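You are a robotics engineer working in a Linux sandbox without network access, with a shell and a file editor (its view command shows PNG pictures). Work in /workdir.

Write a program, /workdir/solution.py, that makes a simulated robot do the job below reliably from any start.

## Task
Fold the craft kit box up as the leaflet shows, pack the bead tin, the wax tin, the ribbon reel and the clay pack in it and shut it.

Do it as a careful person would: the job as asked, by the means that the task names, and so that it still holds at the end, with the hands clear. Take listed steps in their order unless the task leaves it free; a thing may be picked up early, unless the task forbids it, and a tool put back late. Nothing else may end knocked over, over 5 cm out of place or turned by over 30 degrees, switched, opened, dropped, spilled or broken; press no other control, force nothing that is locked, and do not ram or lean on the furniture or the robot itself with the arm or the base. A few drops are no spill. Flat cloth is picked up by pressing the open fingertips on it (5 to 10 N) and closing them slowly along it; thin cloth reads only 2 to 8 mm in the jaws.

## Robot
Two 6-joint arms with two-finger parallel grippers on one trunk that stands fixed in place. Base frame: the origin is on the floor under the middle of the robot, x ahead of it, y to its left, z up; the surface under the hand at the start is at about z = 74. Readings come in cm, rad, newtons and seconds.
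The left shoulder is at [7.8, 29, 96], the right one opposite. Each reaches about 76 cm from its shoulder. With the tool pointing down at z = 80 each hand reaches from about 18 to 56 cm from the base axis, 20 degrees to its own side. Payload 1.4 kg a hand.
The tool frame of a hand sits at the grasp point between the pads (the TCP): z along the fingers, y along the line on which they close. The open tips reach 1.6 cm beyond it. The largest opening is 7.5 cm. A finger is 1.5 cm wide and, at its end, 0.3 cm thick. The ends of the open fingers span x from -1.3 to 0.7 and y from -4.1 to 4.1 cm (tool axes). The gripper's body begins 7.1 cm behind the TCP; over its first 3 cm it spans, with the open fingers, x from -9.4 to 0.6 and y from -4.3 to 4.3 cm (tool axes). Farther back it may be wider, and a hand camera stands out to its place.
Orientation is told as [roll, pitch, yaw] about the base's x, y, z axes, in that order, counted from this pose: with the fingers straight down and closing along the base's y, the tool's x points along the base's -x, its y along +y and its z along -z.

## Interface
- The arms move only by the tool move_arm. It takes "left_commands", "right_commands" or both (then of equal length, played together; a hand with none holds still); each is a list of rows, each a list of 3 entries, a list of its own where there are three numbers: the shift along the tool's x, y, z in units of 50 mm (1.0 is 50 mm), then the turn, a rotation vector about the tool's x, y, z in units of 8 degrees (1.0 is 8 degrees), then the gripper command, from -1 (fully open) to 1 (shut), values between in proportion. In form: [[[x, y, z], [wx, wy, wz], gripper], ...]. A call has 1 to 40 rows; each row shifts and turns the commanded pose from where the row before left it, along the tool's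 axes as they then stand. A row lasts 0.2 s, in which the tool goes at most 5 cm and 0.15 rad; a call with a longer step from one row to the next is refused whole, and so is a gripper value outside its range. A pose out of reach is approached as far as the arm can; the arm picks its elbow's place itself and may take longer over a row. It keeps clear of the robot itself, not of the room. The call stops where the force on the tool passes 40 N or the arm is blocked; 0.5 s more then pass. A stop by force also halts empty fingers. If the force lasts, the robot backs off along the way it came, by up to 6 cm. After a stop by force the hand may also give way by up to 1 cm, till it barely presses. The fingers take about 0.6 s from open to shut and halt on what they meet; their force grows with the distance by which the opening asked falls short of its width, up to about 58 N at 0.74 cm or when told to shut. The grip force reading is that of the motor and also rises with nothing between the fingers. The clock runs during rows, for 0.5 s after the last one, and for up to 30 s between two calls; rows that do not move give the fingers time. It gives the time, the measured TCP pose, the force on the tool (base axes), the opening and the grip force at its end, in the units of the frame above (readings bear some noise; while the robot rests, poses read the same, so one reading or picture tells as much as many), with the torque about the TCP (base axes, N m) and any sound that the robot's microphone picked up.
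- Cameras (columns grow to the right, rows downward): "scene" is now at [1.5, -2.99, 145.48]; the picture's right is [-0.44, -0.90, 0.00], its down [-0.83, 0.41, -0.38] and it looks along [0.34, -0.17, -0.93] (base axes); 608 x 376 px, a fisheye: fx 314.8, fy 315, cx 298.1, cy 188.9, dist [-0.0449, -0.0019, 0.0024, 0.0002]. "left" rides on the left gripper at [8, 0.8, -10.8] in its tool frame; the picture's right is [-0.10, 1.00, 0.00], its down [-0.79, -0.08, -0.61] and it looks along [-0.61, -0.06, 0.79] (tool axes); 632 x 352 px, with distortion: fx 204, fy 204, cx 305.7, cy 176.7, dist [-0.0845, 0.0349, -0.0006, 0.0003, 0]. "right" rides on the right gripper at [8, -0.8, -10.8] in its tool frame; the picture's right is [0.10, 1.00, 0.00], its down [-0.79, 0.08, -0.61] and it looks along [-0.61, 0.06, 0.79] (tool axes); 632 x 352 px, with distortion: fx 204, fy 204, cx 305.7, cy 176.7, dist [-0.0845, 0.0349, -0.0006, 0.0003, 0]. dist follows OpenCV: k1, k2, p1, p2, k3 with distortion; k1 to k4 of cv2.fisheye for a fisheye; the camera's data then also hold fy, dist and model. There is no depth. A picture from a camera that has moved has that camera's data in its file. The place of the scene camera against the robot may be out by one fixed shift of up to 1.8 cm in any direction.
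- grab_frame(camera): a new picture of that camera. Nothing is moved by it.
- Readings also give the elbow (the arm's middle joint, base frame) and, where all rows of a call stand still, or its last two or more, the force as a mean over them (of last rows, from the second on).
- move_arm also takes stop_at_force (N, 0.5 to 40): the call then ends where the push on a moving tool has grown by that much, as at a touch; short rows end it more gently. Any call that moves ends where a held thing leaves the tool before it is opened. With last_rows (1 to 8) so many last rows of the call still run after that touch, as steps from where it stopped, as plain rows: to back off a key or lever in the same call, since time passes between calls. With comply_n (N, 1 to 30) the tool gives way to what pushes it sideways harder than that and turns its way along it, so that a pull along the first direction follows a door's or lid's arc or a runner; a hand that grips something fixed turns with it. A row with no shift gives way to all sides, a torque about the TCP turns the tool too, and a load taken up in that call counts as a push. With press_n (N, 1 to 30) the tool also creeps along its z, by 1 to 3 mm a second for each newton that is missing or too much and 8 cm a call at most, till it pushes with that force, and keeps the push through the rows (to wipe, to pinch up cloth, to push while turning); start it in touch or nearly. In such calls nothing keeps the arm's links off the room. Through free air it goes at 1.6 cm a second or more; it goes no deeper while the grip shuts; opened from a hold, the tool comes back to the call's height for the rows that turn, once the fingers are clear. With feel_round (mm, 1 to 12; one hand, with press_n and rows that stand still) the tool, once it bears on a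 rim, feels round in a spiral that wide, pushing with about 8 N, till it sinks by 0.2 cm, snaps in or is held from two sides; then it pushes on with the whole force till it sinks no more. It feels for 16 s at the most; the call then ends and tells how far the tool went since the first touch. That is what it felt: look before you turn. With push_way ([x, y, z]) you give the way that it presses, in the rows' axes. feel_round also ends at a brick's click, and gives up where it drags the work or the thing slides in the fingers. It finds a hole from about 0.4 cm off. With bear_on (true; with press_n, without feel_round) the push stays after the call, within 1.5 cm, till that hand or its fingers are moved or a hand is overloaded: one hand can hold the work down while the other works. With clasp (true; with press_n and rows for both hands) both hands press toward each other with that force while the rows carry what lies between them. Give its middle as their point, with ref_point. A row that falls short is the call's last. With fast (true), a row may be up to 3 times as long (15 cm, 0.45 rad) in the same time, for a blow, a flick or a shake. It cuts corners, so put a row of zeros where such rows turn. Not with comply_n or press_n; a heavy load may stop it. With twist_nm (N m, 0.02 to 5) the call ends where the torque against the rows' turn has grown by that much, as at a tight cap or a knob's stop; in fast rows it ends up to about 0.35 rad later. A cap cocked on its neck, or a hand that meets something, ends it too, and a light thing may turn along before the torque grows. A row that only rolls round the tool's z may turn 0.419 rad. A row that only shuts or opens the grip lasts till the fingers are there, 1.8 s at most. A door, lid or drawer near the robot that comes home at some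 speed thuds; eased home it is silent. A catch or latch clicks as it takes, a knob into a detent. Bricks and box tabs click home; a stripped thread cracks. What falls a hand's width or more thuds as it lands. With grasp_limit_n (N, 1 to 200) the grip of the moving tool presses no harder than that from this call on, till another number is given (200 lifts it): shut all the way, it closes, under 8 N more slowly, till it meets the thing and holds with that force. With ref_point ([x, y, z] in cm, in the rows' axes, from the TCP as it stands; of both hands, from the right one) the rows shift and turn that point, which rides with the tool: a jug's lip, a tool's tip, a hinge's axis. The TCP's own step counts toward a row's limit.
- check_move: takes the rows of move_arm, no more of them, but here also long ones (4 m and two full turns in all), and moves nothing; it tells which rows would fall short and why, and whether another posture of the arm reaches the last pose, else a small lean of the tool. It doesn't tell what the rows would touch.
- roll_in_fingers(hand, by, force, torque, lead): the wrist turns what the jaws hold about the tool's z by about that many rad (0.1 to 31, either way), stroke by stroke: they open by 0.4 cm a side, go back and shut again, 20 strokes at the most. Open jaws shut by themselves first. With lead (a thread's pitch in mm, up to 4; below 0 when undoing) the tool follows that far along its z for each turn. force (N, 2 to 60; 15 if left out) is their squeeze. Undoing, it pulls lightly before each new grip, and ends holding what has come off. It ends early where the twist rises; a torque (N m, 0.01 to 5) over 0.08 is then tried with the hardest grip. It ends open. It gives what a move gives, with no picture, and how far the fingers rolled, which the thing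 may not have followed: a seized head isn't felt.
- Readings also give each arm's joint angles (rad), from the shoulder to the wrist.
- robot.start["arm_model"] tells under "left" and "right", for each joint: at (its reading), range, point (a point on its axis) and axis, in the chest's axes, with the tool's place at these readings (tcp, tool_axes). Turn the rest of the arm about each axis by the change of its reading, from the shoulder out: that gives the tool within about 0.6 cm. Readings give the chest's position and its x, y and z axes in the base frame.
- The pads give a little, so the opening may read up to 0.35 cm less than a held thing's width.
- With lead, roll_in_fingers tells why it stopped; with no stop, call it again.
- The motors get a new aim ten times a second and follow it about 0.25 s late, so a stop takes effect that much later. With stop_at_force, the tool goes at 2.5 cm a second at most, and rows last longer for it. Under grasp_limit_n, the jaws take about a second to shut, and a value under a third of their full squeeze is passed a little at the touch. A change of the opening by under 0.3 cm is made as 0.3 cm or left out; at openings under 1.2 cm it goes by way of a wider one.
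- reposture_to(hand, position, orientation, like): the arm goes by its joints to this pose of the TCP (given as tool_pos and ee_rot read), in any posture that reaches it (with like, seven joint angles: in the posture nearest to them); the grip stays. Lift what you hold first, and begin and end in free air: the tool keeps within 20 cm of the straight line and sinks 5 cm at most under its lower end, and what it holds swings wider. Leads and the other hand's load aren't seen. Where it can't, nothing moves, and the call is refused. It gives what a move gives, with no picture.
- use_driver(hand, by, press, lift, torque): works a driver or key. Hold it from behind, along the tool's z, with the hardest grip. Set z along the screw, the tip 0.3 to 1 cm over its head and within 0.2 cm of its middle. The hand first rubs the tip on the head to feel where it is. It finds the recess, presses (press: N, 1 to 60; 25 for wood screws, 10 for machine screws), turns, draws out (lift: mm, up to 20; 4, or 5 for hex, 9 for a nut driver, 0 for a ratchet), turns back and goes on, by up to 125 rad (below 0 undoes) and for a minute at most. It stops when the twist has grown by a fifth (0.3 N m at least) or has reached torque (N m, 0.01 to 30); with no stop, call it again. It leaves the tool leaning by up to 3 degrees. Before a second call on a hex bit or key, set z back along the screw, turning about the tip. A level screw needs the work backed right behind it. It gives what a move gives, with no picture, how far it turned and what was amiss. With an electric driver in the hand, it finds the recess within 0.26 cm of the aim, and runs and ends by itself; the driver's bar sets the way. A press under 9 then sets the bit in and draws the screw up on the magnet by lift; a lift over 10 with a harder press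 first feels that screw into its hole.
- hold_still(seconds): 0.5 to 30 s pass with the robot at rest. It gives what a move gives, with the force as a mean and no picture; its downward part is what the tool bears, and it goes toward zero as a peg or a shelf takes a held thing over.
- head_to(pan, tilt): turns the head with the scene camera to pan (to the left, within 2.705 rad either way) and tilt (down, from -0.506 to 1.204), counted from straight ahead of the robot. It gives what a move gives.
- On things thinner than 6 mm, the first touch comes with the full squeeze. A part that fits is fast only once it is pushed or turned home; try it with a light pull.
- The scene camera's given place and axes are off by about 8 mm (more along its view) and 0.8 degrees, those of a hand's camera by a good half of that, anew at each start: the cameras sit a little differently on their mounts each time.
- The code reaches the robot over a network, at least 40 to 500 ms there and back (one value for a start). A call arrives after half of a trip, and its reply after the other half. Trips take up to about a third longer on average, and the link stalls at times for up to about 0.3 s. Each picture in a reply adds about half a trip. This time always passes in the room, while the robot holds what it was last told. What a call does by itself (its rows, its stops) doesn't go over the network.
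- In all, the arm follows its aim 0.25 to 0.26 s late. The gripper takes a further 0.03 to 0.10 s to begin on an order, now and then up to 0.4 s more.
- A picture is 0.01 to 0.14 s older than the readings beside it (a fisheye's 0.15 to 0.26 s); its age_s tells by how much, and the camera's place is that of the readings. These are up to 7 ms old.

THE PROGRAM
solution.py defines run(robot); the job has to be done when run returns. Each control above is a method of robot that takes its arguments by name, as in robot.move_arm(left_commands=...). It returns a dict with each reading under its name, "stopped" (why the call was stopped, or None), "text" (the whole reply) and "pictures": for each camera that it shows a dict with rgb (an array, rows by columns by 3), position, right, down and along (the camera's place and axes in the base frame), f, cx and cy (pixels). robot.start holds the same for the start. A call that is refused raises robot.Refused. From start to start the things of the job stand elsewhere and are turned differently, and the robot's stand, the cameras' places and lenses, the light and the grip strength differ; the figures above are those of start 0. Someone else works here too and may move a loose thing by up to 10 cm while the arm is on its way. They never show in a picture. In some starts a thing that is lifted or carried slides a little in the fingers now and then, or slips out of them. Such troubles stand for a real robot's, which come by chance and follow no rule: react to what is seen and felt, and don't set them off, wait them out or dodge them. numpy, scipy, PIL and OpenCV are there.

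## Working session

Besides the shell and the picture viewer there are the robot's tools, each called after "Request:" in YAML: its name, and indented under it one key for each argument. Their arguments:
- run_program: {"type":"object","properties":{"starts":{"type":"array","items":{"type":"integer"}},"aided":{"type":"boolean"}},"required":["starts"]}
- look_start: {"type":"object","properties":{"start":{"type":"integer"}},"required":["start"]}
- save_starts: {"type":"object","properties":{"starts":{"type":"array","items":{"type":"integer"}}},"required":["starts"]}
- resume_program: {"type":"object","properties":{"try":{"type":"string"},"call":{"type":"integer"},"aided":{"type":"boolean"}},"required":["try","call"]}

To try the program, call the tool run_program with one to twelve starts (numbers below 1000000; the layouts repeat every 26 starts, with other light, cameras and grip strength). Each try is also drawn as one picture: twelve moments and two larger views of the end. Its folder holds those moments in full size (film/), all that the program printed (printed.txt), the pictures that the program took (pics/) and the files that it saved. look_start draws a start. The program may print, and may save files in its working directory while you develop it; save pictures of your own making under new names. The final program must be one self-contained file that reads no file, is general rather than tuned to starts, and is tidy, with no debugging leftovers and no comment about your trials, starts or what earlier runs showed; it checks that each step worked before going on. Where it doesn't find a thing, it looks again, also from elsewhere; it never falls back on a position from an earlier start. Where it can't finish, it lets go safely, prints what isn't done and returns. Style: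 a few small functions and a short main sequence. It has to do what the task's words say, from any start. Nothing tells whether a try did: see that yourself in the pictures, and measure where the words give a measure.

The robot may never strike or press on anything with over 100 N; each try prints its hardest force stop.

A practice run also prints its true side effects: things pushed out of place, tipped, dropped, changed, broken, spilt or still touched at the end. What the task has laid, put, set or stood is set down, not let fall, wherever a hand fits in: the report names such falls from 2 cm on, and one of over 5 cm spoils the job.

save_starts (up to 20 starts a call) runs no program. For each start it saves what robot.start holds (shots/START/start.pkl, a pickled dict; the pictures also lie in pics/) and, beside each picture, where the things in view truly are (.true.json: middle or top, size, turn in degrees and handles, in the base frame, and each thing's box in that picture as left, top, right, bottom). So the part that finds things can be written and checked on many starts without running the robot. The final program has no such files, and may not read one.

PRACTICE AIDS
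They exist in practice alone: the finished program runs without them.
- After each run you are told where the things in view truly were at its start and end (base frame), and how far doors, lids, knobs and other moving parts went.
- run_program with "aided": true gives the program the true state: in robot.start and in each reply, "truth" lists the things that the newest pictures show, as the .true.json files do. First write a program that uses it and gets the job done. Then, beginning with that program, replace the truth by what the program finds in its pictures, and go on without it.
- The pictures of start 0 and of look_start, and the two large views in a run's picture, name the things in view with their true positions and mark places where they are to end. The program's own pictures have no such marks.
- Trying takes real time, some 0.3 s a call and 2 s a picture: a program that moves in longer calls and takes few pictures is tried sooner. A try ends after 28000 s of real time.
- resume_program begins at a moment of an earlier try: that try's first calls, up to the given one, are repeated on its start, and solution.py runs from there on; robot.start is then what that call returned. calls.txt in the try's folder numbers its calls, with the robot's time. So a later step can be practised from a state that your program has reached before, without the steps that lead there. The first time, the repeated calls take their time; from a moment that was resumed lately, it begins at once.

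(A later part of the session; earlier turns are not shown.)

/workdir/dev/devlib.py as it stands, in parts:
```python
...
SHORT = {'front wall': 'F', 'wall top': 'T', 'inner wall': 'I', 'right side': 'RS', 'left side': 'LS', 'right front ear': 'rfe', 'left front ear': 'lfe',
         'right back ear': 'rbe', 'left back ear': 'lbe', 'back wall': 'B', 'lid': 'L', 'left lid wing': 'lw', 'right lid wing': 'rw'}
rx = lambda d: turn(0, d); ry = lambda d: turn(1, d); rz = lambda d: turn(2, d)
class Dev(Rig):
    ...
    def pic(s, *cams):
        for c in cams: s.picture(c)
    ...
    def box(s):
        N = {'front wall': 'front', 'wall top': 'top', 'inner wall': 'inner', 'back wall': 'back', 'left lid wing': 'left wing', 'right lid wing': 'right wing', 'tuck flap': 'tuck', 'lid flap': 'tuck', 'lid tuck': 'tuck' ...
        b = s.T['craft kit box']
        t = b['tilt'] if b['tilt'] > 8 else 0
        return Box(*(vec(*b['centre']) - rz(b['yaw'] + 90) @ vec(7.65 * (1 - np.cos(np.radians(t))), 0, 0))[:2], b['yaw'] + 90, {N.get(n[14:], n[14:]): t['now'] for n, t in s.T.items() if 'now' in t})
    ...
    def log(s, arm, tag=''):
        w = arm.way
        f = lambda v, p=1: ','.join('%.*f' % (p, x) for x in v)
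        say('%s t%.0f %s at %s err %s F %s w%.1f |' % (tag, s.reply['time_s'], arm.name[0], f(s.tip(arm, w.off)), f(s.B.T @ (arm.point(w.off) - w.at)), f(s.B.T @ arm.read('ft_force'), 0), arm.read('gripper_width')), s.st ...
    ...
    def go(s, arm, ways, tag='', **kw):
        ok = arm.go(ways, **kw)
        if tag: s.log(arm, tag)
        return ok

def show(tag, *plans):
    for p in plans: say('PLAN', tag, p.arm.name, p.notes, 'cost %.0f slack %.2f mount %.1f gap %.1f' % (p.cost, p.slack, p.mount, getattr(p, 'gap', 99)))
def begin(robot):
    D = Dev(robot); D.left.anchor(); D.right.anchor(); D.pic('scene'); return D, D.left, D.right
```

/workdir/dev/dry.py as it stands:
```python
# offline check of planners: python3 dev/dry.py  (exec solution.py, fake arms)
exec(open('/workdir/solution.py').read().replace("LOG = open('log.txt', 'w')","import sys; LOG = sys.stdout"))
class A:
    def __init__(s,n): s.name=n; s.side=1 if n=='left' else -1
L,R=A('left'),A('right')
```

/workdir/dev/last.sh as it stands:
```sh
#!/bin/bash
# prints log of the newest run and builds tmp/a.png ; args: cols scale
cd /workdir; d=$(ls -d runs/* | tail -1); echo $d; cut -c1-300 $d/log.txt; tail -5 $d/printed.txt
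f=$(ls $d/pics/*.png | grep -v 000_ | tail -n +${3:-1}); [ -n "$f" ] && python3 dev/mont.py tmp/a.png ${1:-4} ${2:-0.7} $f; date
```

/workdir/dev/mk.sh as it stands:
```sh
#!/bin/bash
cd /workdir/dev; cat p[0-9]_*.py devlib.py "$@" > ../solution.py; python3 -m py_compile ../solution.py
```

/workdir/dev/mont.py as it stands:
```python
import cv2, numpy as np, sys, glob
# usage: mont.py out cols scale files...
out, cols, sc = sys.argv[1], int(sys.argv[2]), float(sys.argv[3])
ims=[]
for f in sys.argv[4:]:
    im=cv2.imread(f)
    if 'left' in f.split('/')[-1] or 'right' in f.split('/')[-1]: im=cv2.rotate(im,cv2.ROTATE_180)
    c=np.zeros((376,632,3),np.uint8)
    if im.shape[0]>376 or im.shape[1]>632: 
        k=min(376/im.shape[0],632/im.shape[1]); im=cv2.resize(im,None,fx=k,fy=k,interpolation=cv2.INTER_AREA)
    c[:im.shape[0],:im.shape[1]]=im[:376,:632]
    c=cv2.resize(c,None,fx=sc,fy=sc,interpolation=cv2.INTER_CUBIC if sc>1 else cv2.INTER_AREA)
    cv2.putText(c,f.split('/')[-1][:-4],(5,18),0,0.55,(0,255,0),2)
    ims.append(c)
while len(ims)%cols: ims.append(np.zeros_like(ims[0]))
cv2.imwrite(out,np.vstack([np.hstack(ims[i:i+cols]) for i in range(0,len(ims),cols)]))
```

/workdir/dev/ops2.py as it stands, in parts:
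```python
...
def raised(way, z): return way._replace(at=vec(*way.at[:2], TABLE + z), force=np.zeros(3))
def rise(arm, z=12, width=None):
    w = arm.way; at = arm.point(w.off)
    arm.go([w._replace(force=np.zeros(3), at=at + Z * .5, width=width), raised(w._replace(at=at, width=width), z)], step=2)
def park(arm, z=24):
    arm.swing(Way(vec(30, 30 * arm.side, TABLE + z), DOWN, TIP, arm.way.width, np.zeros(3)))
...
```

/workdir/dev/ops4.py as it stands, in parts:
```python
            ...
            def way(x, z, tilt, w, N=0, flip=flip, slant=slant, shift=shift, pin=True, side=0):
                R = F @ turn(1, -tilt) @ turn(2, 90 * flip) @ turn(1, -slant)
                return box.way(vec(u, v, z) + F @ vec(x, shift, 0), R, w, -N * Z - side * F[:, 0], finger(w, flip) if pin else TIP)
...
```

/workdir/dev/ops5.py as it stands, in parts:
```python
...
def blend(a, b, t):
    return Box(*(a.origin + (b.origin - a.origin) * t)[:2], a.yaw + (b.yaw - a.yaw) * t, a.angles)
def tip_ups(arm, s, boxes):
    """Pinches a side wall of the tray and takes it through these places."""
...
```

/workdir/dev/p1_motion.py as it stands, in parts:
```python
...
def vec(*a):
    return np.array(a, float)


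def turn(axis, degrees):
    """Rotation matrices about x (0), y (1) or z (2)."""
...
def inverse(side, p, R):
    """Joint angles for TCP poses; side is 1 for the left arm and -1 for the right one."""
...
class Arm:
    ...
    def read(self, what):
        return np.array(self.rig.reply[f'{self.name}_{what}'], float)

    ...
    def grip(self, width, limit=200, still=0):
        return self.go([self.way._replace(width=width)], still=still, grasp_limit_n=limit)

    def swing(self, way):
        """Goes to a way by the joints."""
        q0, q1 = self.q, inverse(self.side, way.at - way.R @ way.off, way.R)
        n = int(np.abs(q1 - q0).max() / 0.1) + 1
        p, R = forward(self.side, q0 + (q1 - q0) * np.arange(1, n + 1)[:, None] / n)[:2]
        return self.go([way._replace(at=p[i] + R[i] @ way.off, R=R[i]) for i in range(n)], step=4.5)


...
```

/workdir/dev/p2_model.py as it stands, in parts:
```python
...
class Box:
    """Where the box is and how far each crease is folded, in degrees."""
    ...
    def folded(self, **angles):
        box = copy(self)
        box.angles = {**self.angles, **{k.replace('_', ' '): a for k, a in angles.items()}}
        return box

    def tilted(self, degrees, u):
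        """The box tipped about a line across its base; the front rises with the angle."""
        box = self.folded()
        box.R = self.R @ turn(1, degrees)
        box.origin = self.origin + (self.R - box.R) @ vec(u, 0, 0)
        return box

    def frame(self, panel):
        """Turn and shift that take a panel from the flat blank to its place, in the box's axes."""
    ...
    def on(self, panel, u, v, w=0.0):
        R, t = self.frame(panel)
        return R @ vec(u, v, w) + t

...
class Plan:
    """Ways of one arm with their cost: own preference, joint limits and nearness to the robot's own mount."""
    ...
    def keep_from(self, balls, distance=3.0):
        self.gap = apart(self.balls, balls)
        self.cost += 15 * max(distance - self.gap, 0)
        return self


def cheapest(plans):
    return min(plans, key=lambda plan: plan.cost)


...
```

Request:
resume_program:
  try: "runs/032_start0"
  call: 313
  aided: true

```text
start 0: the program ran to its end; ended at 964 s after 126 calls; force stops 0; side effects: none; picture: runs/033_start0/film.png
truly, at the start (base frame, cm): craft kit box middle [37.7, 16.8, 74.1], turned -98.0 degrees; bead tin middle [58.1, -12.1, 75.3], turned 171.0 degrees; craft kit box inside top [37.9, 16.8, 74.3], turned -98.0 degrees; wax tin middle [48.6, -10.6, 75.3], turned 171.0 degrees; ribbon reel middle [56.5, -21.6, 75.3], turned 171.0 degrees; clay pack middle [47.0, -20.1, 75.3], turned 171.0 degrees; craft kit box front wall middle [27.7, 18.3, 74.1], turned to -0.0 degrees (shut 90.0, open 0.0); craft kit box wall top middle [25.0, 18.6, 74.1], turned to -0.0 degrees (shut 90.0, open 0.0); craft kit box right front ear middle [26.0, 7.3, 74.1], turned to -0.0 degrees (shut 90.0, open 0.0);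 craft kit box inner wall middle [22.3, 19.0, 74.1], turned to -0.0 degrees (shut 90.0, open 0.0); craft kit box right side middle [36.2, 5.9, 74.1], turned to 0.0 degrees (shut 90.0, open 0.0); supplies tray middle [52.6, -16.1, 74.5], turned 171.0 degrees; craft kit box left front ear middle [29.1, 29.2, 74.1], turned to -0.0 degrees (shut 90.0, open 0.0); craft kit box left side middle [39.3, 27.8, 74.1], turned to 0.0 degrees (shut 90.0, open 0.0); craft kit box back wall middle [47.7, 15.4, 74.1], turned to -0.0 degrees (shut 90.0, open 0.0); craft kit box right back ear middle [46.1, 4.5, 74.1], turned to 0.0 degrees (shut 90.0, open 0.0)
truly, at the end (base frame, cm): craft kit box middle [23.9, 18.0, 78.1], turned -81.0 degrees; bead tin middle [58.1, -12.1, 75.3], turned 171.0 degrees; craft kit box inside top [24.1, 18.0, 78.2], turned -81.0 degrees; wax tin middle [48.6, -10.6, 75.3], turned 171.0 degrees; ribbon reel middle [56.5, -21.6, 75.3], turned 171.0 degrees; clay pack middle [47.0, -20.1, 75.3], turned 171.0 degrees; craft kit box left side middle [23.8, 26.7, 80.2], turned to 89.5 degrees (shut 90.0, open 0.0); craft kit box wall top middle [20.2, 17.4, 86.1], turned to 80.6 degrees (shut 90.0, open 0.0); craft kit box inner wall middle [19.3, 17.3, 83.9], turned to 98.4 degrees (shut 90.0, open 0.0); craft kit box front wall middle [18.6, 17.2, 84.2], turned to 89.5 degrees (shut 90.0, open 0.0); craft kit box left back ear middle [30.4, 25.0, 76.3], turned to 88.3 degrees (shut 90.0, open 0.0); craft kit box right front ear middle [19.8, 11.5, 84.1], turned to 89.6 degrees (shut 90.0, open 0.0); craft kit box left lid wing middle [41.2, 29.1, 76.0], turned to 85.8 degrees (shut 90.0, open 0.0); craft kit box back wall middle [32.7, 19.4, 74.2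], turned to 31.4 degrees (shut 90.0, open 0.0); craft kit box right side middle [26.4, 9.6, 80.2], turned to 88.7 degrees (shut 90.0, open 0.0); craft kit box right back ear middle [32.4, 13.2, 76.3], turned to 85.8 degrees (shut 90.0, open 0.0)
truly, parts that move: craft kit box front wall turns from 90 (shut) to 0 (open) degrees: -0 at the start, -0 to 90.4 on the way, 89.5 at the end; craft kit box wall top turns from 90 (shut) to 0 (open) degrees: -0 at the start, -0 to 98.2 on the way, 80.6 at the end; craft kit box right front ear turns from 90 (shut) to 0 (open) degrees: -0 at the start, -0 to 89.6 on the way, 89.6 at the end; craft kit box inner wall turns from 90 (shut) to 0 (open) degrees: -0 at the start, -0 to 109.4 on the way, 98.4 at the end; craft kit box right side turns from 90 (shut) to 0 (open) degrees: 0 at the start, 0 to 90.5 on the way, 88.7 at the end; craft kit box left front ear turns from 90 (shut) to 0 (open) degrees: -0 at the start, -0 to 89.9 on the way, 89.6 at the end; craft kit box left side turns from 90 (shut) to 0 (open) degrees: 0 at the start, 0 to 90.2 on the way, 89.5 at the end; craft kit box back wall turns from 90 (shut) to 0 (open) degrees: -0 at the start, -0.2 to 91.2 on the way, 31.4 at the end
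```

```bash
cd /workdir; dev/last.sh 4 0.6 4
```

```text
runs/033_start0
['', '', 'inside', '', '', '', 'left side', 'wall top', 'inner wall', 'left back ear', 'front wall', 'left lid wing', 'back wall', 'lid', 'right side', 'right back ear']
{'flip': 1, 'slant': 0, 'shift': 0, 'length': 3.9} 1.5 0.3
right wing 0 d2.1 | sq t-2 a0 w6.33 g10 x-1.4 | up t17 a6 w4.97 g0 x-1.8 | top t36 a6 w4.05 g0 x-2.1 | shut t31 a6 w0.00 g0 x-2.1 t682 box 25.9 16.1 78.4 y10 t34 LS90 T81 I98 lbe89 F90 lw1 B34 RS89 rbe86 rw6
right wing 6 d2.1 | sq t-2 a6 w6.42 g12 x-1.7 | up t18 a35 w6.10 g10 x-2.2 | top t38 a59 w4.75 g8 x-1.6 | shut t38 a53 w4.33 g10 x-1.2 t705 box 25.4 16.7 78.3 y12 t33 B33 rw24
right wing 24 d2.4 | sq t-2 a24 w6.42 g10 x-2.1 | up t17 a77 w4.67 g0 x-2.4 | top t36 a120 w2.65 g0 x-2.6 | shut t34 a154 w1.18 g19 x-2.5 t727 box 25.6 16.2 78.3 y12 t32 lbe88 B32 rw81
right wing 81 d4.2 | pin t31 a117 w4.90 g0 x-5.5 | shut t31 a166 w1.55 g0 x-5.7 t739 box 25.9 16.3 78.2 y10 t32 rw66
right wing 66 d4.2 | pin t31 a112 w5.08 g0 x-5.4 | shut t31 a95 w0.00 g13 x-5.6 t750 box 25.9 16.3 78.3 y11 t32 rw72
{'flip': -1, 'slant': 10, 'shift': 0, 'length': 3.9} 1.5 0.5
left wing 1 d2.1 | sq t-2 a1 w5.75 g10 x-0.8 | up t17 a1 w4.25 g0 x-1.3 | top t36 a1 w3.73 g0 x-1.7 | shut t31 a1 w0.00 g44 x-1.7 t774 box 25.7 16.9 78.2 y11 t32 
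left wing 1 d2.1 | sq t-2 a1 w6.70 g10 x-1.4 | up t16 a1 w5.17 g0 x-2.0 | top t36 a1 w4.22 g0 x-2.4 | shut t31 a1 w0.00 g45 x-2.4 t797 box 25.6 17.2 78.2 y11 t32 
left wing 1 d2.1 | sq t-2 a1 w6.20 g9 x-1.0 | up t17 a32 w5.75 g12 x-1.6 | top t38 a55 w4.42 g8 x-1.0 | shut t39 a46 w3.65 g16 x0.1 t819 box 25.1 18.1 78.1 y10 t31 lw24 B31
left wing 24 d2.4 | sq t-2 a24 w6.33 g9 x-1.7 | up t18 a50 w5.45 g10 x-2.2 | top t40 a73 w4.00 g9 x-1.4 | shut t39 a62 w3.45 g10 x-0.6 t842 box 24.9 18.0 78.1 y8 t31 lw35
left wing 35 d2.8 | sq t-2 a35 w6.00 g11 x-2.0 | up t17 a92 w3.77 g0 x-2.6 | top t38 a157 w1.00 g3 x-2.7 | shut t35 a154 w0.95 g31 x-2.5 t864 box 24.8 18.6 78.1 y9 t31 lw87
{'flip': 1, 'slant': 0, 'shift': 0, 'length': 3.95} 1.5 0.2
   STOP stopped in row 11 (left hand): the arm was blocked (hand on something outside); the commanded pose is now the 
   STOP stopped in row 21 (left hand): the arm was blocked (hand on something outside); the commanded pose is now the 
   STOP stopped in row 16 (left hand): the arm was blocked (hand on something outside); the commanded pose is now the 
tuck 0 d2.1 | sq t-3 a0 w4.88 g10 x-1.5 | up t22 a9 w3.60 g0 x-0.2 | top t39 a9 w3.60 g0 x-1.6 | shut t33 a9 w0.00 g4 x-1.6 t899 box 24.2 18.6 78.1 y9 t31 lw86 lid flap9
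   STOP stopped in row 10 (left hand): the arm was blocked; the commanded pose is now the measured one
   STOP stopped (left hand): the held thing left the tool; the commanded pose is now the measured one
   STOP stopped in row 16 (left hand): the arm was blocked (hand on something outside); the commanded pose is now the 
tuck 9 d2.1 | sq t-3 a9 w5.10 g10 x-1.3 | up t19 a38 w4.85 g12 x-1.6 | top t41 a53 w3.38 g4 x-0.1 | shut t39 a56 w2.48 g11 x0.4 t932 box 24.0 18.2 78.1 y9 t31 lid flap29
   STOP stopped in row 10 (left hand): the arm was blocked (hand on something outside); the commanded pose is now the 
   STOP stopped in row 16 (left hand): the arm was blocked; the commanded pose is now the measured one
tuck 29 d2.5 | sq t-3 a30 w5.08 g12 x-1.8 | up t17 a79 w3.52 g0 x-2.1 | top t40 a98 w2.62 g1 x-1.2 | shut t36 a123 w0.25 g19 x-0.6 t960 box 23.9 18.0 78.1 y9 t31 lid flap69
['', '', 'inside', '', '', '', 'left side', 'wall top', 'inner wall', 'left back ear', 'front wall', 'left lid wing', 'back wall', 'lid', 'right side', 'right back ear', 'right lid wing', 'lid flap', '', 'right front ear']
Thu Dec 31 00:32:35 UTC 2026
```

View /workdir/tmp/a.png

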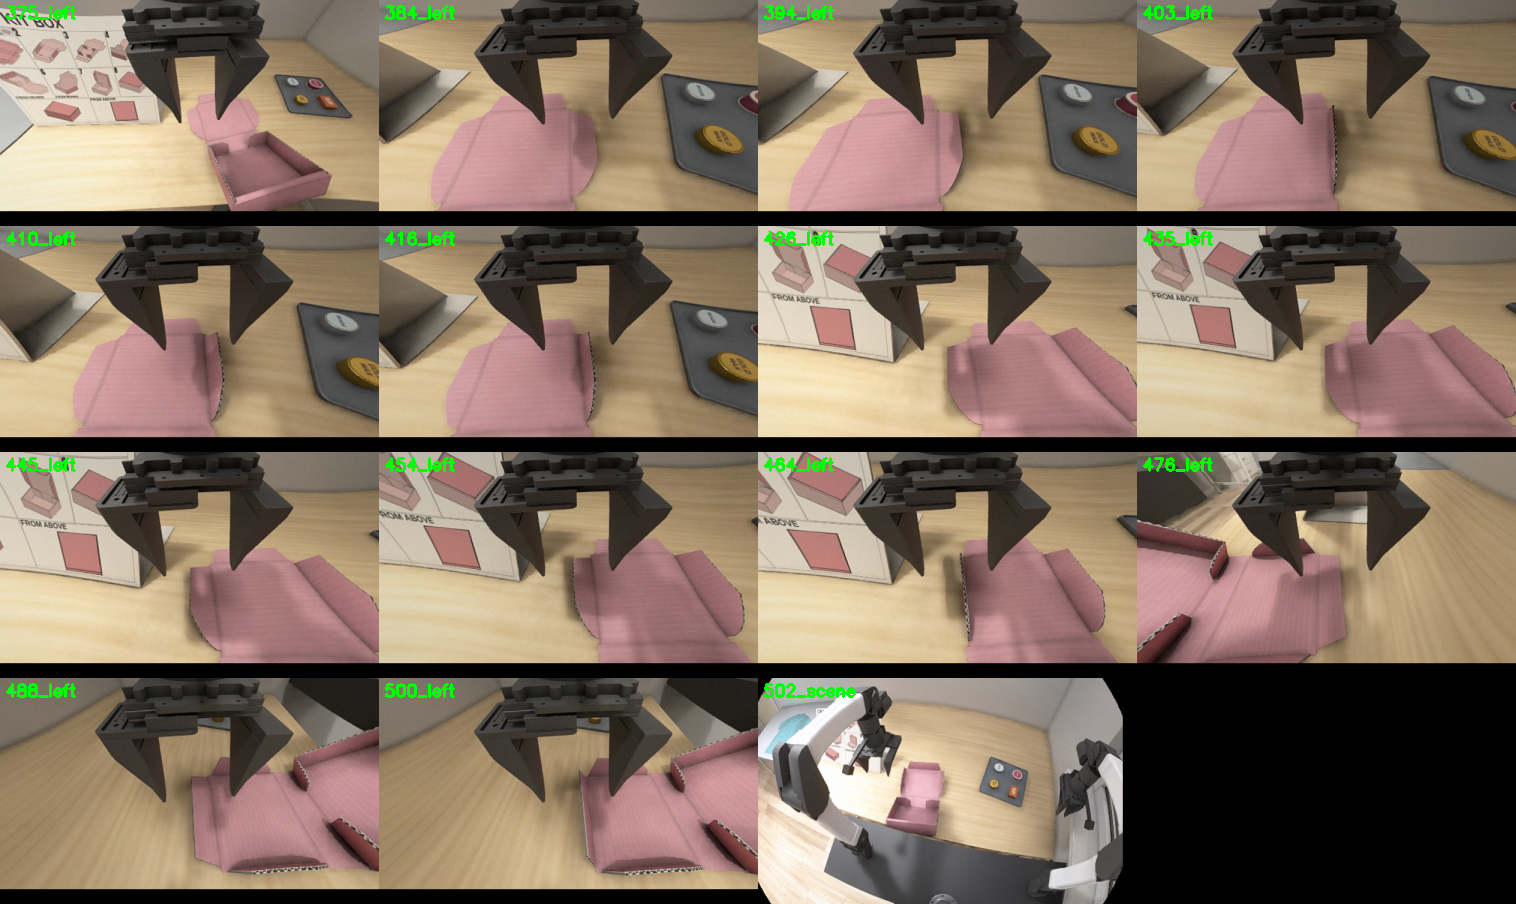

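```bash
cd /workdir
cat > tmp/t.py <<'E'
exec(open('/workdir/dev/dry.py').read())
S=pickle.load(open('/workdir/runs/033_start0/shots.pkl','rb'))
np.set_printoptions(precision=2)
for s in S[-4:]:
    T=s['T']; l=T['craft kit box lid']; f=T['craft kit box lid flap']; b=T['craft kit box back wall']
    print(np.array(f['pivot'])-l['pivot'], np.linalg.norm(np.array(f['pivot'])-l['pivot']), np.linalg.norm(np.array(f['pivot'])-f['centre']), f['now'], f.get('handles') and np.linalg.norm(np.array(f['handles'][0])-f['pivot']))
print(S[-1]['T']['craft kit box lid flap'], S[-1]['T']['craft kit box lid'], S[-1]['T']['craft kit box left lid wing'],sep='\n')
E
python3 tmp/t.py; tail -1 runs/033_start0/calls.txt
```

```text
[14.2  2.2 -0.1] 14.369759914487092 1.9646882704388493 9.0 3.196873472629159
[14.1  2.4 -0.1] 14.303146506975303 1.9949937343260027 28.7 3.249615361854392
[14.1  2.2 -0.1] 14.270949512909084 2.0273134932713335 69.1 3.2015621187164225
[14.1  2.2 -0.1] 14.270949512909084 2.0273134932713335 69.1 3.2015621187164225
{'name': 'craft kit box lid flap', 'centre': [49.9, 22.0, 76.0], 'handles': [[50.3, 22.1, 77.1]], 'moves': 'turns', 'axis': [0.15, -0.99, 0.0], 'pivot': [49.2, 21.9, 74.1], 'now': 69.1, 'shut_open': [90.0, 0.0]}
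{'name': 'craft kit box lid', 'centre': [42.1, 20.8, 74.2], 'moves': 'turns', 'axis': [0.15, -0.99, 0.0], 'pivot': [35.1, 19.7, 74.2], 'now': -0.0, 'shut_open': [90.0, 0.0]}
{'name': 'craft kit box left lid wing', 'centre': [41.2, 29.1, 76.0], 'handles': [[42.2, 29.4, 77.3]], 'moves': 'turns', 'axis': [0.99, 0.15, 0.0], 'pivot': [40.9, 28.9, 74.2], 'now': 85.8, 'shut_open': [90.0, 0.0]}
439 963.5 s grab_frame
```

```bash
cd /workdir; sed -i 's/26\.85/26.75/g' dev/p2_model.py dev/ops4.py; sed -i "s/'lid flap': 'tuck', 'lid tuck': 'tuck'/'lid flap': 'tuck'/; s/'left lid wing': 'lw', /'left lid wing': 'lw', 'lid flap': 'tk', /" dev/devlib.py
cat >> dev/ops5.py <<'E'
def front_grips(box, arm, then=()):
    for v in (-4, 0, 4):
        for flip in (1, -1):
            for slant in range(-40, 41, 10):
                R = turn(0, slant) @ turn(2, 90 * flip); at = vec(-7.3, v, 2.2)
                yield Plan(arm, [box.way(at + 6 * Z, R, 4), box.way(at, R, 4)] + [b.way(at, R, 4) for b in then], abs(slant) * .1, v=v, flip=flip, slant=slant)
def lid_pushes(box, arm, states):
    for v in (-3, 0, 3):
        for pitch in range(0, 41, 10):
            R = turn(1, -pitch); ways = []
            for back, lid, force in states:
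                b = box.folded(back=back, lid=lid); corner = b.on('lid', 26.75, v, -.15)
                if back + lid < 95: at = corner + vec(1.0 + 2.2 * np.tan(np.radians(pitch)), 0, -2.2)
                else: at = b.on('lid', 24.2, v, -.15) + vec(1.0, 0, 0)
                ways.append(box.way(at, R, 0, b.frame('lid')[0] @ vec(0, 0, force)))
            first = ways[0]._replace(at=ways[0].at + box.R @ vec(2.5, 0, 0), force=np.zeros(3))
            yield Plan(arm, [first._replace(at=first.at + 8 * Z), first] + ways, pitch * .3, v=v, pitch=pitch)
E
cat > dev/e28.py <<'E'
def run(robot):
    D, L, R = begin(robot)
    box = D.box; t = D.T['craft kit box']['tilt']; goal = Box(31, 13, 3)
    p = cheapest(tip_ups(L, 1, [box.tilted(t, 7.65), blend(box, goal, .8).tilted(t / 2, 7.65), goal])); show('down', p)
    L.swing(raised(p.ways[0], 18)); L.go(p.ways[:3], step=1.5); L.grip(0); D.log(L, 'held'); L.go(p.ways[3:]); L.grip(4); rise(L, 20); park(L); D.pic('scene', 'left'); D.log(L, 'free')
    box = D.box; e = box.angles['back']
    states = [(e, 0, 0), (45, 0, .5), (60, 0, .7), (75, 0, 1), (89, 0, 1), (90, 15, 1.5), (90, 30, 1.5), (90, 45, 1.5), (90, 58, 1.5), (90, 66, 1.5), (90, 72, 2), (90, 78, 2), (90, 84, 3), (90, 90, 4), (90, 90, 12)]
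    w = cheapest(lid_pushes(box, L, states)); h = cheapest(p.keep_from((w.balls[0][:9], w.balls[1])) for p in front_grips(box, R)); show('close', w, h)
    R.swing(raised(h.ways[0], 14)); R.go(h.ways); R.grip(0, 20); D.log(R, 'hold')
    L.swing(w.ways[0]); L.go(w.ways[1:2])
    for k in range(2, len(w.ways)):
        if k == 10: R.grip(4); rise(R, 8); R.go([R.way._replace(at=R.way.at + vec(0, -12, 3))], step=2)
        D.go(L, [w.ways[k]], str(states[k - 2]))
        if k >= 10: D.pic('right')
    rise(L, 18); D.log(L, 'off'); D.pic('right', 'left'); park(L); park(R); D.pic('scene'); D.log(L, 'end')
E
dev/mk.sh ops2.py ops3.py ops4.py ops5.py e28.py
```

```text
(no output)
```

Request:
resume_program:
  try: "runs/033_start0"
  call: 439
  aided: true

```text
start 0: the program crashed; ended at 982 s after 12 calls; force stops 0; side effects: none; picture: runs/034_start0/film.png
truly, at the start (base frame, cm): craft kit box middle [37.7, 16.8, 74.1], turned -98.0 degrees; bead tin middle [58.1, -12.1, 75.3], turned 171.0 degrees; craft kit box inside top [37.9, 16.8, 74.3], turned -98.0 degrees; wax tin middle [48.6, -10.6, 75.3], turned 171.0 degrees; ribbon reel middle [56.5, -21.6, 75.3], turned 171.0 degrees; clay pack middle [47.0, -20.1, 75.3], turned 171.0 degrees; craft kit box front wall middle [27.7, 18.3, 74.1], turned to -0.0 degrees (shut 90.0, open 0.0); craft kit box wall top middle [25.0, 18.6, 74.1], turned to -0.0 degrees (shut 90.0, open 0.0); craft kit box right front ear middle [26.0, 7.3, 74.1], turned to -0.0 degrees (shut 90.0, open 0.0); craft kit box inner wall middle [22.3, 19.0, 74.1], turned to -0.0 degrees (shut 90.0, open 0.0); craft kit box right side middle [36.2, 5.9, 74.1], turned to 0.0 degrees (shut 90.0, open 0.0);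 supplies tray middle [52.6, -16.1, 74.5], turned 171.0 degrees; craft kit box left front ear middle [29.1, 29.2, 74.1], turned to -0.0 degrees (shut 90.0, open 0.0); craft kit box left side middle [39.3, 27.8, 74.1], turned to 0.0 degrees (shut 90.0, open 0.0); craft kit box back wall middle [47.7, 15.4, 74.1], turned to -0.0 degrees (shut 90.0, open 0.0); craft kit box right back ear middle [46.1, 4.5, 74.1], turned to 0.0 degrees (shut 90.0, open 0.0)
truly, at the end (base frame, cm): craft kit box middle [30.1, 14.1, 74.1], turned -83.0 degrees; bead tin middle [58.1, -12.1, 75.3], turned 171.0 degrees; craft kit box inside top [30.3, 14.1, 74.3], turned -83.0 degrees; wax tin middle [48.6, -10.6, 75.3], turned 171.0 degrees; ribbon reel middle [56.5, -21.6, 75.3], turned 171.0 degrees; clay pack middle [47.0, -20.1, 75.3], turned 171.0 degrees; craft kit box left side middle [29.1, 22.6, 76.6], turned to 91.6 degrees (shut 90.0, open 0.0); craft kit box left lid wing middle [46.1, 24.4, 82.2], turned to 85.8 degrees (shut 90.0, open 0.0); craft kit box left back ear middle [36.8, 20.8, 76.5], turned to 88.3 degrees (shut 90.0, open 0.0); craft kit box wall top middle [22.8, 13.2, 79.0], turned to 80.6 degrees (shut 90.0, open 0.0); craft kit box inner wall middle [23.2, 13.3, 76.7], turned to 98.4 degrees (shut 90.0, open 0.0); craft kit box front wall middle [22.5, 13.2, 76.6], turned to 89.5 degrees (shut 90.0, open 0.0); craft kit box lid middle [47.8, 16.2, 80.5], turned to -0.1 degrees (shut 90.0, open 0.0); craft kit box back wall middle [39.8, 15.2, 75.4], turned to 32.1 degrees (shut 90.0, open 0.0); craft kit box lid flap middle [53.4, 16.8, 86.2], turned to 69.1 degrees (shut 90.0, open 0.0); craft kit box right back ear middle [38.3, 9.0, 76.6], turned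 to 85.8 degrees (shut 90.0, open 0.0)
truly, parts that move: craft kit box front wall turns from 90 (shut) to 0 (open) degrees: -0 at the start, -0 to 89.5 on the way, 89.5 at the end; craft kit box wall top turns from 90 (shut) to 0 (open) degrees: -0 at the start, -0 to 80.6 on the way, 80.6 at the end; craft kit box right front ear turns from 90 (shut) to 0 (open) degrees: -0 at the start, -0 to 89.7 on the way, 89.6 at the end; craft kit box inner wall turns from 90 (shut) to 0 (open) degrees: -0 at the start, -0 to 98.5 on the way, 98.4 at the end; craft kit box right side turns from 90 (shut) to 0 (open) degrees: 0 at the start, 0 to 88.7 on the way, 88.7 at the end; craft kit box left front ear turns from 90 (shut) to 0 (open) degrees: -0 at the start, -0 to -0 on the way, -0 at the end; craft kit box left side turns from 90 (shut) to 0 (open) degrees: 0 at the start, 0 to 91.6 on the way, 91.6 at the end; craft kit box back wall turns from 90 (shut) to 0 (open) degrees: -0 at the start, -0 to 35.1 on the way, 32.1 at the end
Traceback (most recent call last):
  File "solution.py", line 580, in run
    w = cheapest(lid_pushes(box, L, states)); h = cheapest(p.keep_from((w.balls[0][:9], w.balls[1])) for p in front_grips(box, R)); show('close', w, h)
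                                                  ~~~~~~~~^^^^^^^^^^^^^^^^^^^^^^^^^^^^^^^^^^^^^^^^^^^^^^^^^^^^^^^^^^^^^^^^^^^^^^^^
  File "solution.py", line 322, in cheapest
    return min(plans, key=lambda plan: plan.cost)
  File "solution.py", line 580, in <genexpr>
    w = cheapest(lid_pushes(box, L, states)); h = cheapest(p.keep_from((w.balls[0][:9], w.balls[1])) for p in front_grips(box, R)); show('close', w, h)
                                                           ~~~~~~~~~~~^^^^^^^^^^^^^^^^^^^^^^^^^^^^^^
  File "solution.py", line 316, in keep_from
    self.gap = apart(self.balls, balls)
               ~~~~~^^^^^^^^^^^^^^^^^^^
  File "solution.py", line 300, in apart
    return (np.linalg.norm(p[..., :, None, :] - q[..., None, :, :], axis=-1) - r[:, None] - s).min()
                           ~~~~~~~~~~~~~~~~~~~^~~~~~~~~~~~~~~~~~~~
ValueError: operands could not be broadcast together with shapes (2,34,1,3) (9,1,34,3)
```

```bash
cd /workdir; dev/last.sh 4 0.6 3
```

```text
runs/034_start0
PLAN down left {'u': 2, 'slant': 0} cost 4 slack 0.20 mount 3.8 gap 99.0
held t972 l at 2.4,8.5,4.4 err -0.4,0.0,-0.2 F -0,1,2 w0.2 | box 24.4 18.1 78.2 y13 t32 LS91 T81 I98 F90 lbe88 rfe90 lw86 B32 RS89 rbe86
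free t981 l at 1.8,15.9,24.1 err -0.0,0.1,0.1 F 1,0,-0 w4.0 | box 30.1 14.1 74.1 y7 t0 LS92 tk69
               ~~~~~^^^^^^^^^^^^^^^^^^^
  File "solution.py", line 300, in apart
    return (np.linalg.norm(p[..., :, None, :] - q[..., None, :, :], axis=-1) - r[:, None] - s).min()
                           ~~~~~~~~~~~~~~~~~~~^~~~~~~~~~~~~~~~~~~~
ValueError: operands could not be broadcast together with shapes (2,34,1,3) (9,1,34,3) 
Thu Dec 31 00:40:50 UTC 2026
```

View /workdir/tmp/a.png

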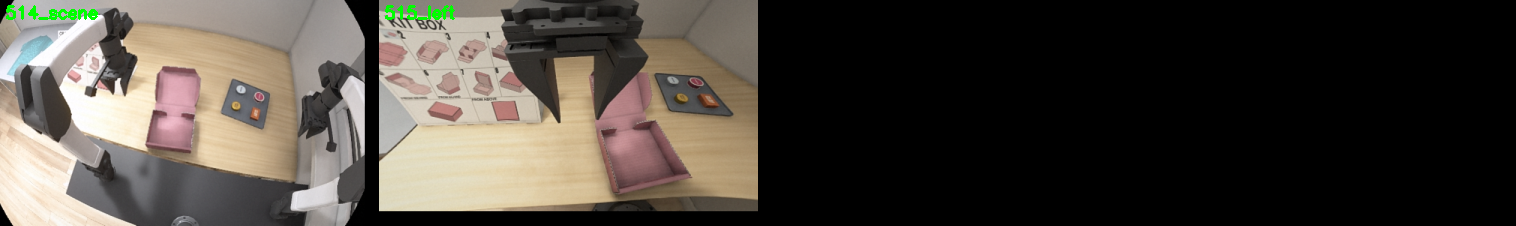

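```bash
cd /workdir; python3 - <<'E'
s=open('dev/e28.py').read().split('\n')
del s[2:5]
s='\n'.join(s).replace("h = cheapest(p.keep_from((w.balls[0][:9], w.balls[1])) for p in front_grips(box, R))","h = cheapest(p.keep_from((w.balls[0][9], w.balls[1])) for p in front_grips(box, R))").replace("begin(robot)\n","begin(robot); D.pic('left')\n")
open('dev/e28.py','w').write(s)
E
dev/mk.sh ops2.py ops3.py ops4.py ops5.py e28.py; tail -1 runs/034_start0/calls.txt; cat > tmp/t.py <<'E'
exec(open('/workdir/dev/dry.py').read())
box=Box(30.1,14.1,7)
states = [(32, 0, 0), (45, 0, .5), (60, 0, .7), (75, 0, 1), (89, 0, 1), (90, 15, 1.5), (90, 30, 1.5), (90, 45, 1.5), (90, 58, 1.5), (90, 66, 1.5), (90, 72, 2), (90, 78, 2), (90, 84, 3), (90, 90, 4), (90, 90, 12)]
w = cheapest(lid_pushes(box, L, states)); h = cheapest(p.keep_from((w.balls[0][9], w.balls[1])) for p in front_grips(box, R)); show('close', w, h)
for x in w.ways: print(x.at, np.degrees(inverse(1,x.at-x.R@x.off,x.R)))
E
python3 tmp/t.py
```

```text
451 981.5 s grab_frame
PLAN close left {'v': 0, 'pitch': 20} cost 67 slack 0.24 mount -1.6 gap 99.0
PLAN close right {'v': -4, 'flip': 1, 'slant': 40} cost 63 slack 0.85 mount 1.1 gap 0.5
[58.1 17.5 89.9] [14.4 57.9 33.4 70.  97.2 20.2]
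[58.1 17.5 81.9] [14.4 56.3 54.7 50.3 97.2 20.2]
[55.6 17.2 81.9] [15.4 49.6 67.1 44.7 97.5 21.2]
[53.  16.9 85.3] [16.7 41.5 73.4 46.7 97.9 22.4]
[49.1 16.4 88.4] [18.8 31.7 82.2 47.9 98.6 24.4]
[44.5 15.9 90.4] [21.7 22.  92.2 48.2 99.5 27.3]
[40.  15.3 91. ] [ 25.4  13.3 102.   47.6 100.5  30.8]
[35.8 14.8 90.3] [ 29.4   6.5 111.6  45.6 101.7  34.8]
[33.  14.5 89.2] [ 32.8   2.6 118.5  43.3 102.6  38. ]
[30.5 14.2 87.4] [ 36.    0.2 125.3  39.6 103.5  41.3]
[28.9 13.9 85.3] [ 38.5  -0.2 130.9  35.1 104.1  43.8]
[28.1 13.9 83.9] [ 39.8   0.4 134.   31.7 104.4  45. ]
[27.6 13.8 82.7] [ 40.6   1.3 136.1  28.9 104.6  45.8]
[27.3 13.8 81.5] [ 41.1   2.6 138.   25.8 104.8  46.3]
[27.1 13.7 80.3] [ 41.5   4.3 139.6  22.5 104.8  46.7]
[27.  13.7 79.1] [ 41.6   6.4 140.9  19.1 104.9  46.8]
[27.  13.7 79.1] [ 41.6   6.4 140.9  19.1 104.9  46.8]
```

```bash
cd /workdir; python3 - <<'E'
s=open('dev/ops5.py').read()
s=s.replace("""            R = turn(1, -pitch); ways = []
            for back, lid, force in states:
""","""            ways = []; first_pitch = pitch
            for back, lid, force in states:
                pitch = first_pitch * np.interp(back + lid, [45, 100], [1, 0]); R = turn(1, -pitch)
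""").replace("pitch * .3, v=v, pitch=pitch)\n","first_pitch * .3, v=v, pitch=first_pitch)\n")
open('dev/ops5.py','w').write(s)
E
sed -i 's/w.balls\[0\]\[9\]/w.balls[0][8]/; s/if k == 10: R.grip/if k == 9: R.grip/' dev/e28.py; sed -i 's/w.balls\[0\]\[9\]/w.balls[0][8]/; s/^for x in w.*//' tmp/t.py; dev/mk.sh ops2.py ops3.py ops4.py ops5.py e28.py; python3 tmp/t.py
```

```text
PLAN close left {'v': 0, 'pitch': 20} cost 9 slack 0.24 mount 2.3 gap 99.0
PLAN close right {'v': -4, 'flip': 1, 'slant': 40} cost 25 slack 0.85 mount 1.1 gap 5.6
```

Request:
resume_program:
  try: "runs/034_start0"
  call: 451
  aided: true

```text
start 0: the program ran to its end; ended at 1043 s after 40 calls; force stops 0; side effects: kit box front is still touched; kit box left dust is still touched; picture: runs/035_start0/film.png
truly, at the start (base frame, cm): craft kit box middle [37.7, 16.8, 74.1], turned -98.0 degrees; bead tin middle [58.1, -12.1, 75.3], turned 171.0 degrees; craft kit box inside top [37.9, 16.8, 74.3], turned -98.0 degrees; wax tin middle [48.6, -10.6, 75.3], turned 171.0 degrees; ribbon reel middle [56.5, -21.6, 75.3], turned 171.0 degrees; clay pack middle [47.0, -20.1, 75.3], turned 171.0 degrees; craft kit box front wall middle [27.7, 18.3, 74.1], turned to -0.0 degrees (shut 90.0, open 0.0); craft kit box wall top middle [25.0, 18.6, 74.1], turned to -0.0 degrees (shut 90.0, open 0.0); craft kit box right front ear middle [26.0, 7.3, 74.1], turned to -0.0 degrees (shut 90.0, open 0.0); craft kit box inner wall middle [22.3, 19.0, 74.1], turned to -0.0 degrees (shut 90.0, open 0.0); craft kit box right side middle [36.2, 5.9, 74.1], turned to 0.0 degrees (shut 90.0, open 0.0); supplies tray middle [52.6, -16.1, 74.5], turned 171.0 degrees; craft kit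 box left front ear middle [29.1, 29.2, 74.1], turned to -0.0 degrees (shut 90.0, open 0.0); craft kit box left side middle [39.3, 27.8, 74.1], turned to 0.0 degrees (shut 90.0, open 0.0); craft kit box back wall middle [47.7, 15.4, 74.1], turned to -0.0 degrees (shut 90.0, open 0.0); craft kit box right back ear middle [46.1, 4.5, 74.1], turned to 0.0 degrees (shut 90.0, open 0.0)
truly, at the end (base frame, cm): craft kit box middle [15.6, 9.1, 71.6], turned -71.0 degrees; bead tin middle [58.1, -12.1, 75.3], turned 171.0 degrees; craft kit box inside top [15.7, 9.2, 71.8], turned -71.0 degrees; wax tin middle [48.6, -10.6, 75.3], turned 171.0 degrees; ribbon reel middle [56.5, -21.6, 75.3], turned 171.0 degrees; clay pack middle [47.0, -20.1, 75.3], turned 171.0 degrees; craft kit box lid flap middle [19.4, 14.8, 93.1], turned to 69.3 degrees (shut 90.0, open 0.0); craft kit box left lid wing middle [18.5, 21.6, 84.2], turned to 85.8 degrees (shut 90.0, open 0.0); craft kit box lid middle [22.8, 14.4, 85.8], turned to 50.4 degrees (shut 90.0, open 0.0); craft kit box right lid wing middle [23.9, 5.7, 87.5], turned to 71.6 degrees (shut 90.0, open 0.0); craft kit box left back ear middle [18.4, 17.3, 76.0], turned to 89.4 degrees (shut 90.0, open 0.0); craft kit box back wall middle [23.1, 12.7, 77.1], turned to 19.8 degrees (shut 90.0, open 0.0); craft kit box right back ear middle [22.1, 6.2, 78.5], turned to 87.0 degrees (shut 90.0, open 0.0); craft kit box left side middle [11.7, 17.1, 72.0], turned to 91.6 degrees (shut 90.0, open 0.0); supplies tray middle [52.6, -16.1, 74.5], turned 171.0 degrees; craft kit box right side middle [17.1, 1.0, 75.3], turned to 88.8 degrees (shut 90.0, open 0.0)
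truly, parts that move: craft kit box front wall turns from 90 (shut) to 0 (open) degrees: -0 at the start, -0 to 90 on the way, 89.5 at the end; craft kit box wall top turns from 90 (shut) to 0 (open) degrees: -0 at the start, -0 to 81.1 on the way, 80.7 at the end; craft kit box right front ear turns from 90 (shut) to 0 (open) degrees: -0 at the start, -0 to 89.6 on the way, 89.6 at the end; craft kit box inner wall turns from 90 (shut) to 0 (open) degrees: -0 at the start, -0 to 99.4 on the way, 98.3 at the end; craft kit box right side turns from 90 (shut) to 0 (open) degrees: 0 at the start, 0 to 88.8 on the way, 88.8 at the end; craft kit box left front ear turns from 90 (shut) to 0 (open) degrees: -0 at the start, -0 to -0 on the way, -0 at the end; craft kit box left side turns from 90 (shut) to 0 (open) degrees: 0 at the start, 0 to 91.6 on the way, 91.6 at the end; craft kit box back wall turns from 90 (shut) to 0 (open) degrees: -0 at the start, -0 to 90.5 on the way, 19.8 at the end
```

```bash
cd /workdir; dev/last.sh 4 0.6 3
```

```text
runs/035_start0
PLAN close left {'v': 0, 'pitch': 20} cost 9 slack 0.24 mount 2.3 gap 99.0
PLAN close right {'v': -4, 'flip': 1, 'slant': 40} cost 25 slack 0.85 mount 1.1 gap 5.6
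hold t996 r at -7.7,-4.0,2.0 err -0.4,-0.1,-0.2 F 0,0,4 w0.9 | box 30.1 14.0 74.2 y7 t0 LS92 lw86 lbe88 T81 I99 F90 B32 tk69 rbe86 rfe90 RS89
(32.1, 0, 0) t1003 l at 25.8,0.3,7.6 err 0.1,0.3,-0.4 F 4,-1,2 w0.0 | box 30.1 14.1 74.2 y7 t0 tk73 rw72
(45, 0, 0.5) t1005 l at 22.7,0.2,11.0 err -0.3,0.2,-0.4 F 3,-1,0 w0.0 | box 30.1 14.1 74.2 y7 t0 L1 tk70
(60, 0, 0.7) t1006 l at 18.5,0.2,14.0 err -0.4,0.2,-0.5 F 2,-1,0 w0.0 | box 30.1 14.1 74.2 y7 t0 L2 rbe87
(75, 0, 1) t1008 l at 13.4,0.2,16.0 err -0.6,0.2,-0.4 F 3,-1,0 w0.0 | box 30.1 14.1 74.2 y7 t0 L4 rbe88
(89, 0, 1) t1010 l at 8.6,0.2,16.8 err -0.7,0.2,-0.3 F 2,-1,-0 w0.0 | box 30.1 14.1 74.2 y7 t0 L6 rbe89
(90, 15, 1.5) t1012 l at 5.1,0.4,16.2 err -0.7,0.4,-0.2 F 3,-1,1 w0.0 | box 30.0 14.1 74.2 y7 t0 L16 rbe90
(90, 30, 1.5) t1014 l at 2.8,-0.0,15.0 err -0.2,0.1,-0.2 F 3,-2,-0 w0.0 | box 30.0 14.2 74.2 y7 t0 L29 B90
(90, 45, 1.5) t1021 l at 16.3,-1.1,13.2 err -0.5,0.4,-0.2 F 1,-1,0 w0.0 | box 14.6 8.7 73.5 y24 t7 lbe90 T80 L12 B50 tk69 rbe87
(90, 58, 1.5) t1022 l at 16.6,-2.5,12.3 err 0.9,-1.0,1.0 F 5,-1,8 w0.0 | box 14.0 8.7 74.2 y25 t0 T81 I98 L28 B43
(90, 66, 1.5) t1024 l at 15.5,-2.5,10.7 err 0.6,-1.2,0.9 F 3,-1,4 w0.0 | box 14.0 8.7 74.2 y25 t0 L68 B13
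(90, 72, 2) t1025 l at 15.0,-2.4,9.7 err 0.4,-1.3,1.0 F 1,1,11 w0.0 | box 13.9 8.7 74.3 y25 t1 L84 B1
(90, 78, 2) t1027 l at 14.2,-2.5,9.6 err -0.1,-1.4,2.1 F 4,1,22 w0.0 | box 13.9 8.7 74.3 y25 t1 L86
(90, 84, 3) t1028 l at 13.0,-1.8,6.4 err -1.1,0.2,0.1 F 1,1,10 w0.0 | box 13.7 8.9 74.3 y28 t1 lbe89 L92
(90, 90, 4) t1030 l at 13.0,-1.9,6.3 err -1.1,0.1,1.2 F 1,3,18 w0.0 | box 13.7 8.9 74.3 y28 t1 
(90, 90, 12) t1032 l at 12.9,-1.9,6.2 err -1.1,0.1,1.1 F 2,4,25 w0.0 | box 13.7 8.9 74.3 y28 t1 
off t1034 l at 11.1,0.2,18.2 err -0.1,-0.4,0.2 F 0,0,-1 w0.0 | box 15.6 9.1 71.7 y19 t31 L51 B20
end t1043 l at 20.3,15.0,24.2 err -0.1,-0.0,0.2 F -1,1,-1 w0.0 | box 15.6 9.1 71.6 y19 t31 L50
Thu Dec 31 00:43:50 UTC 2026
```

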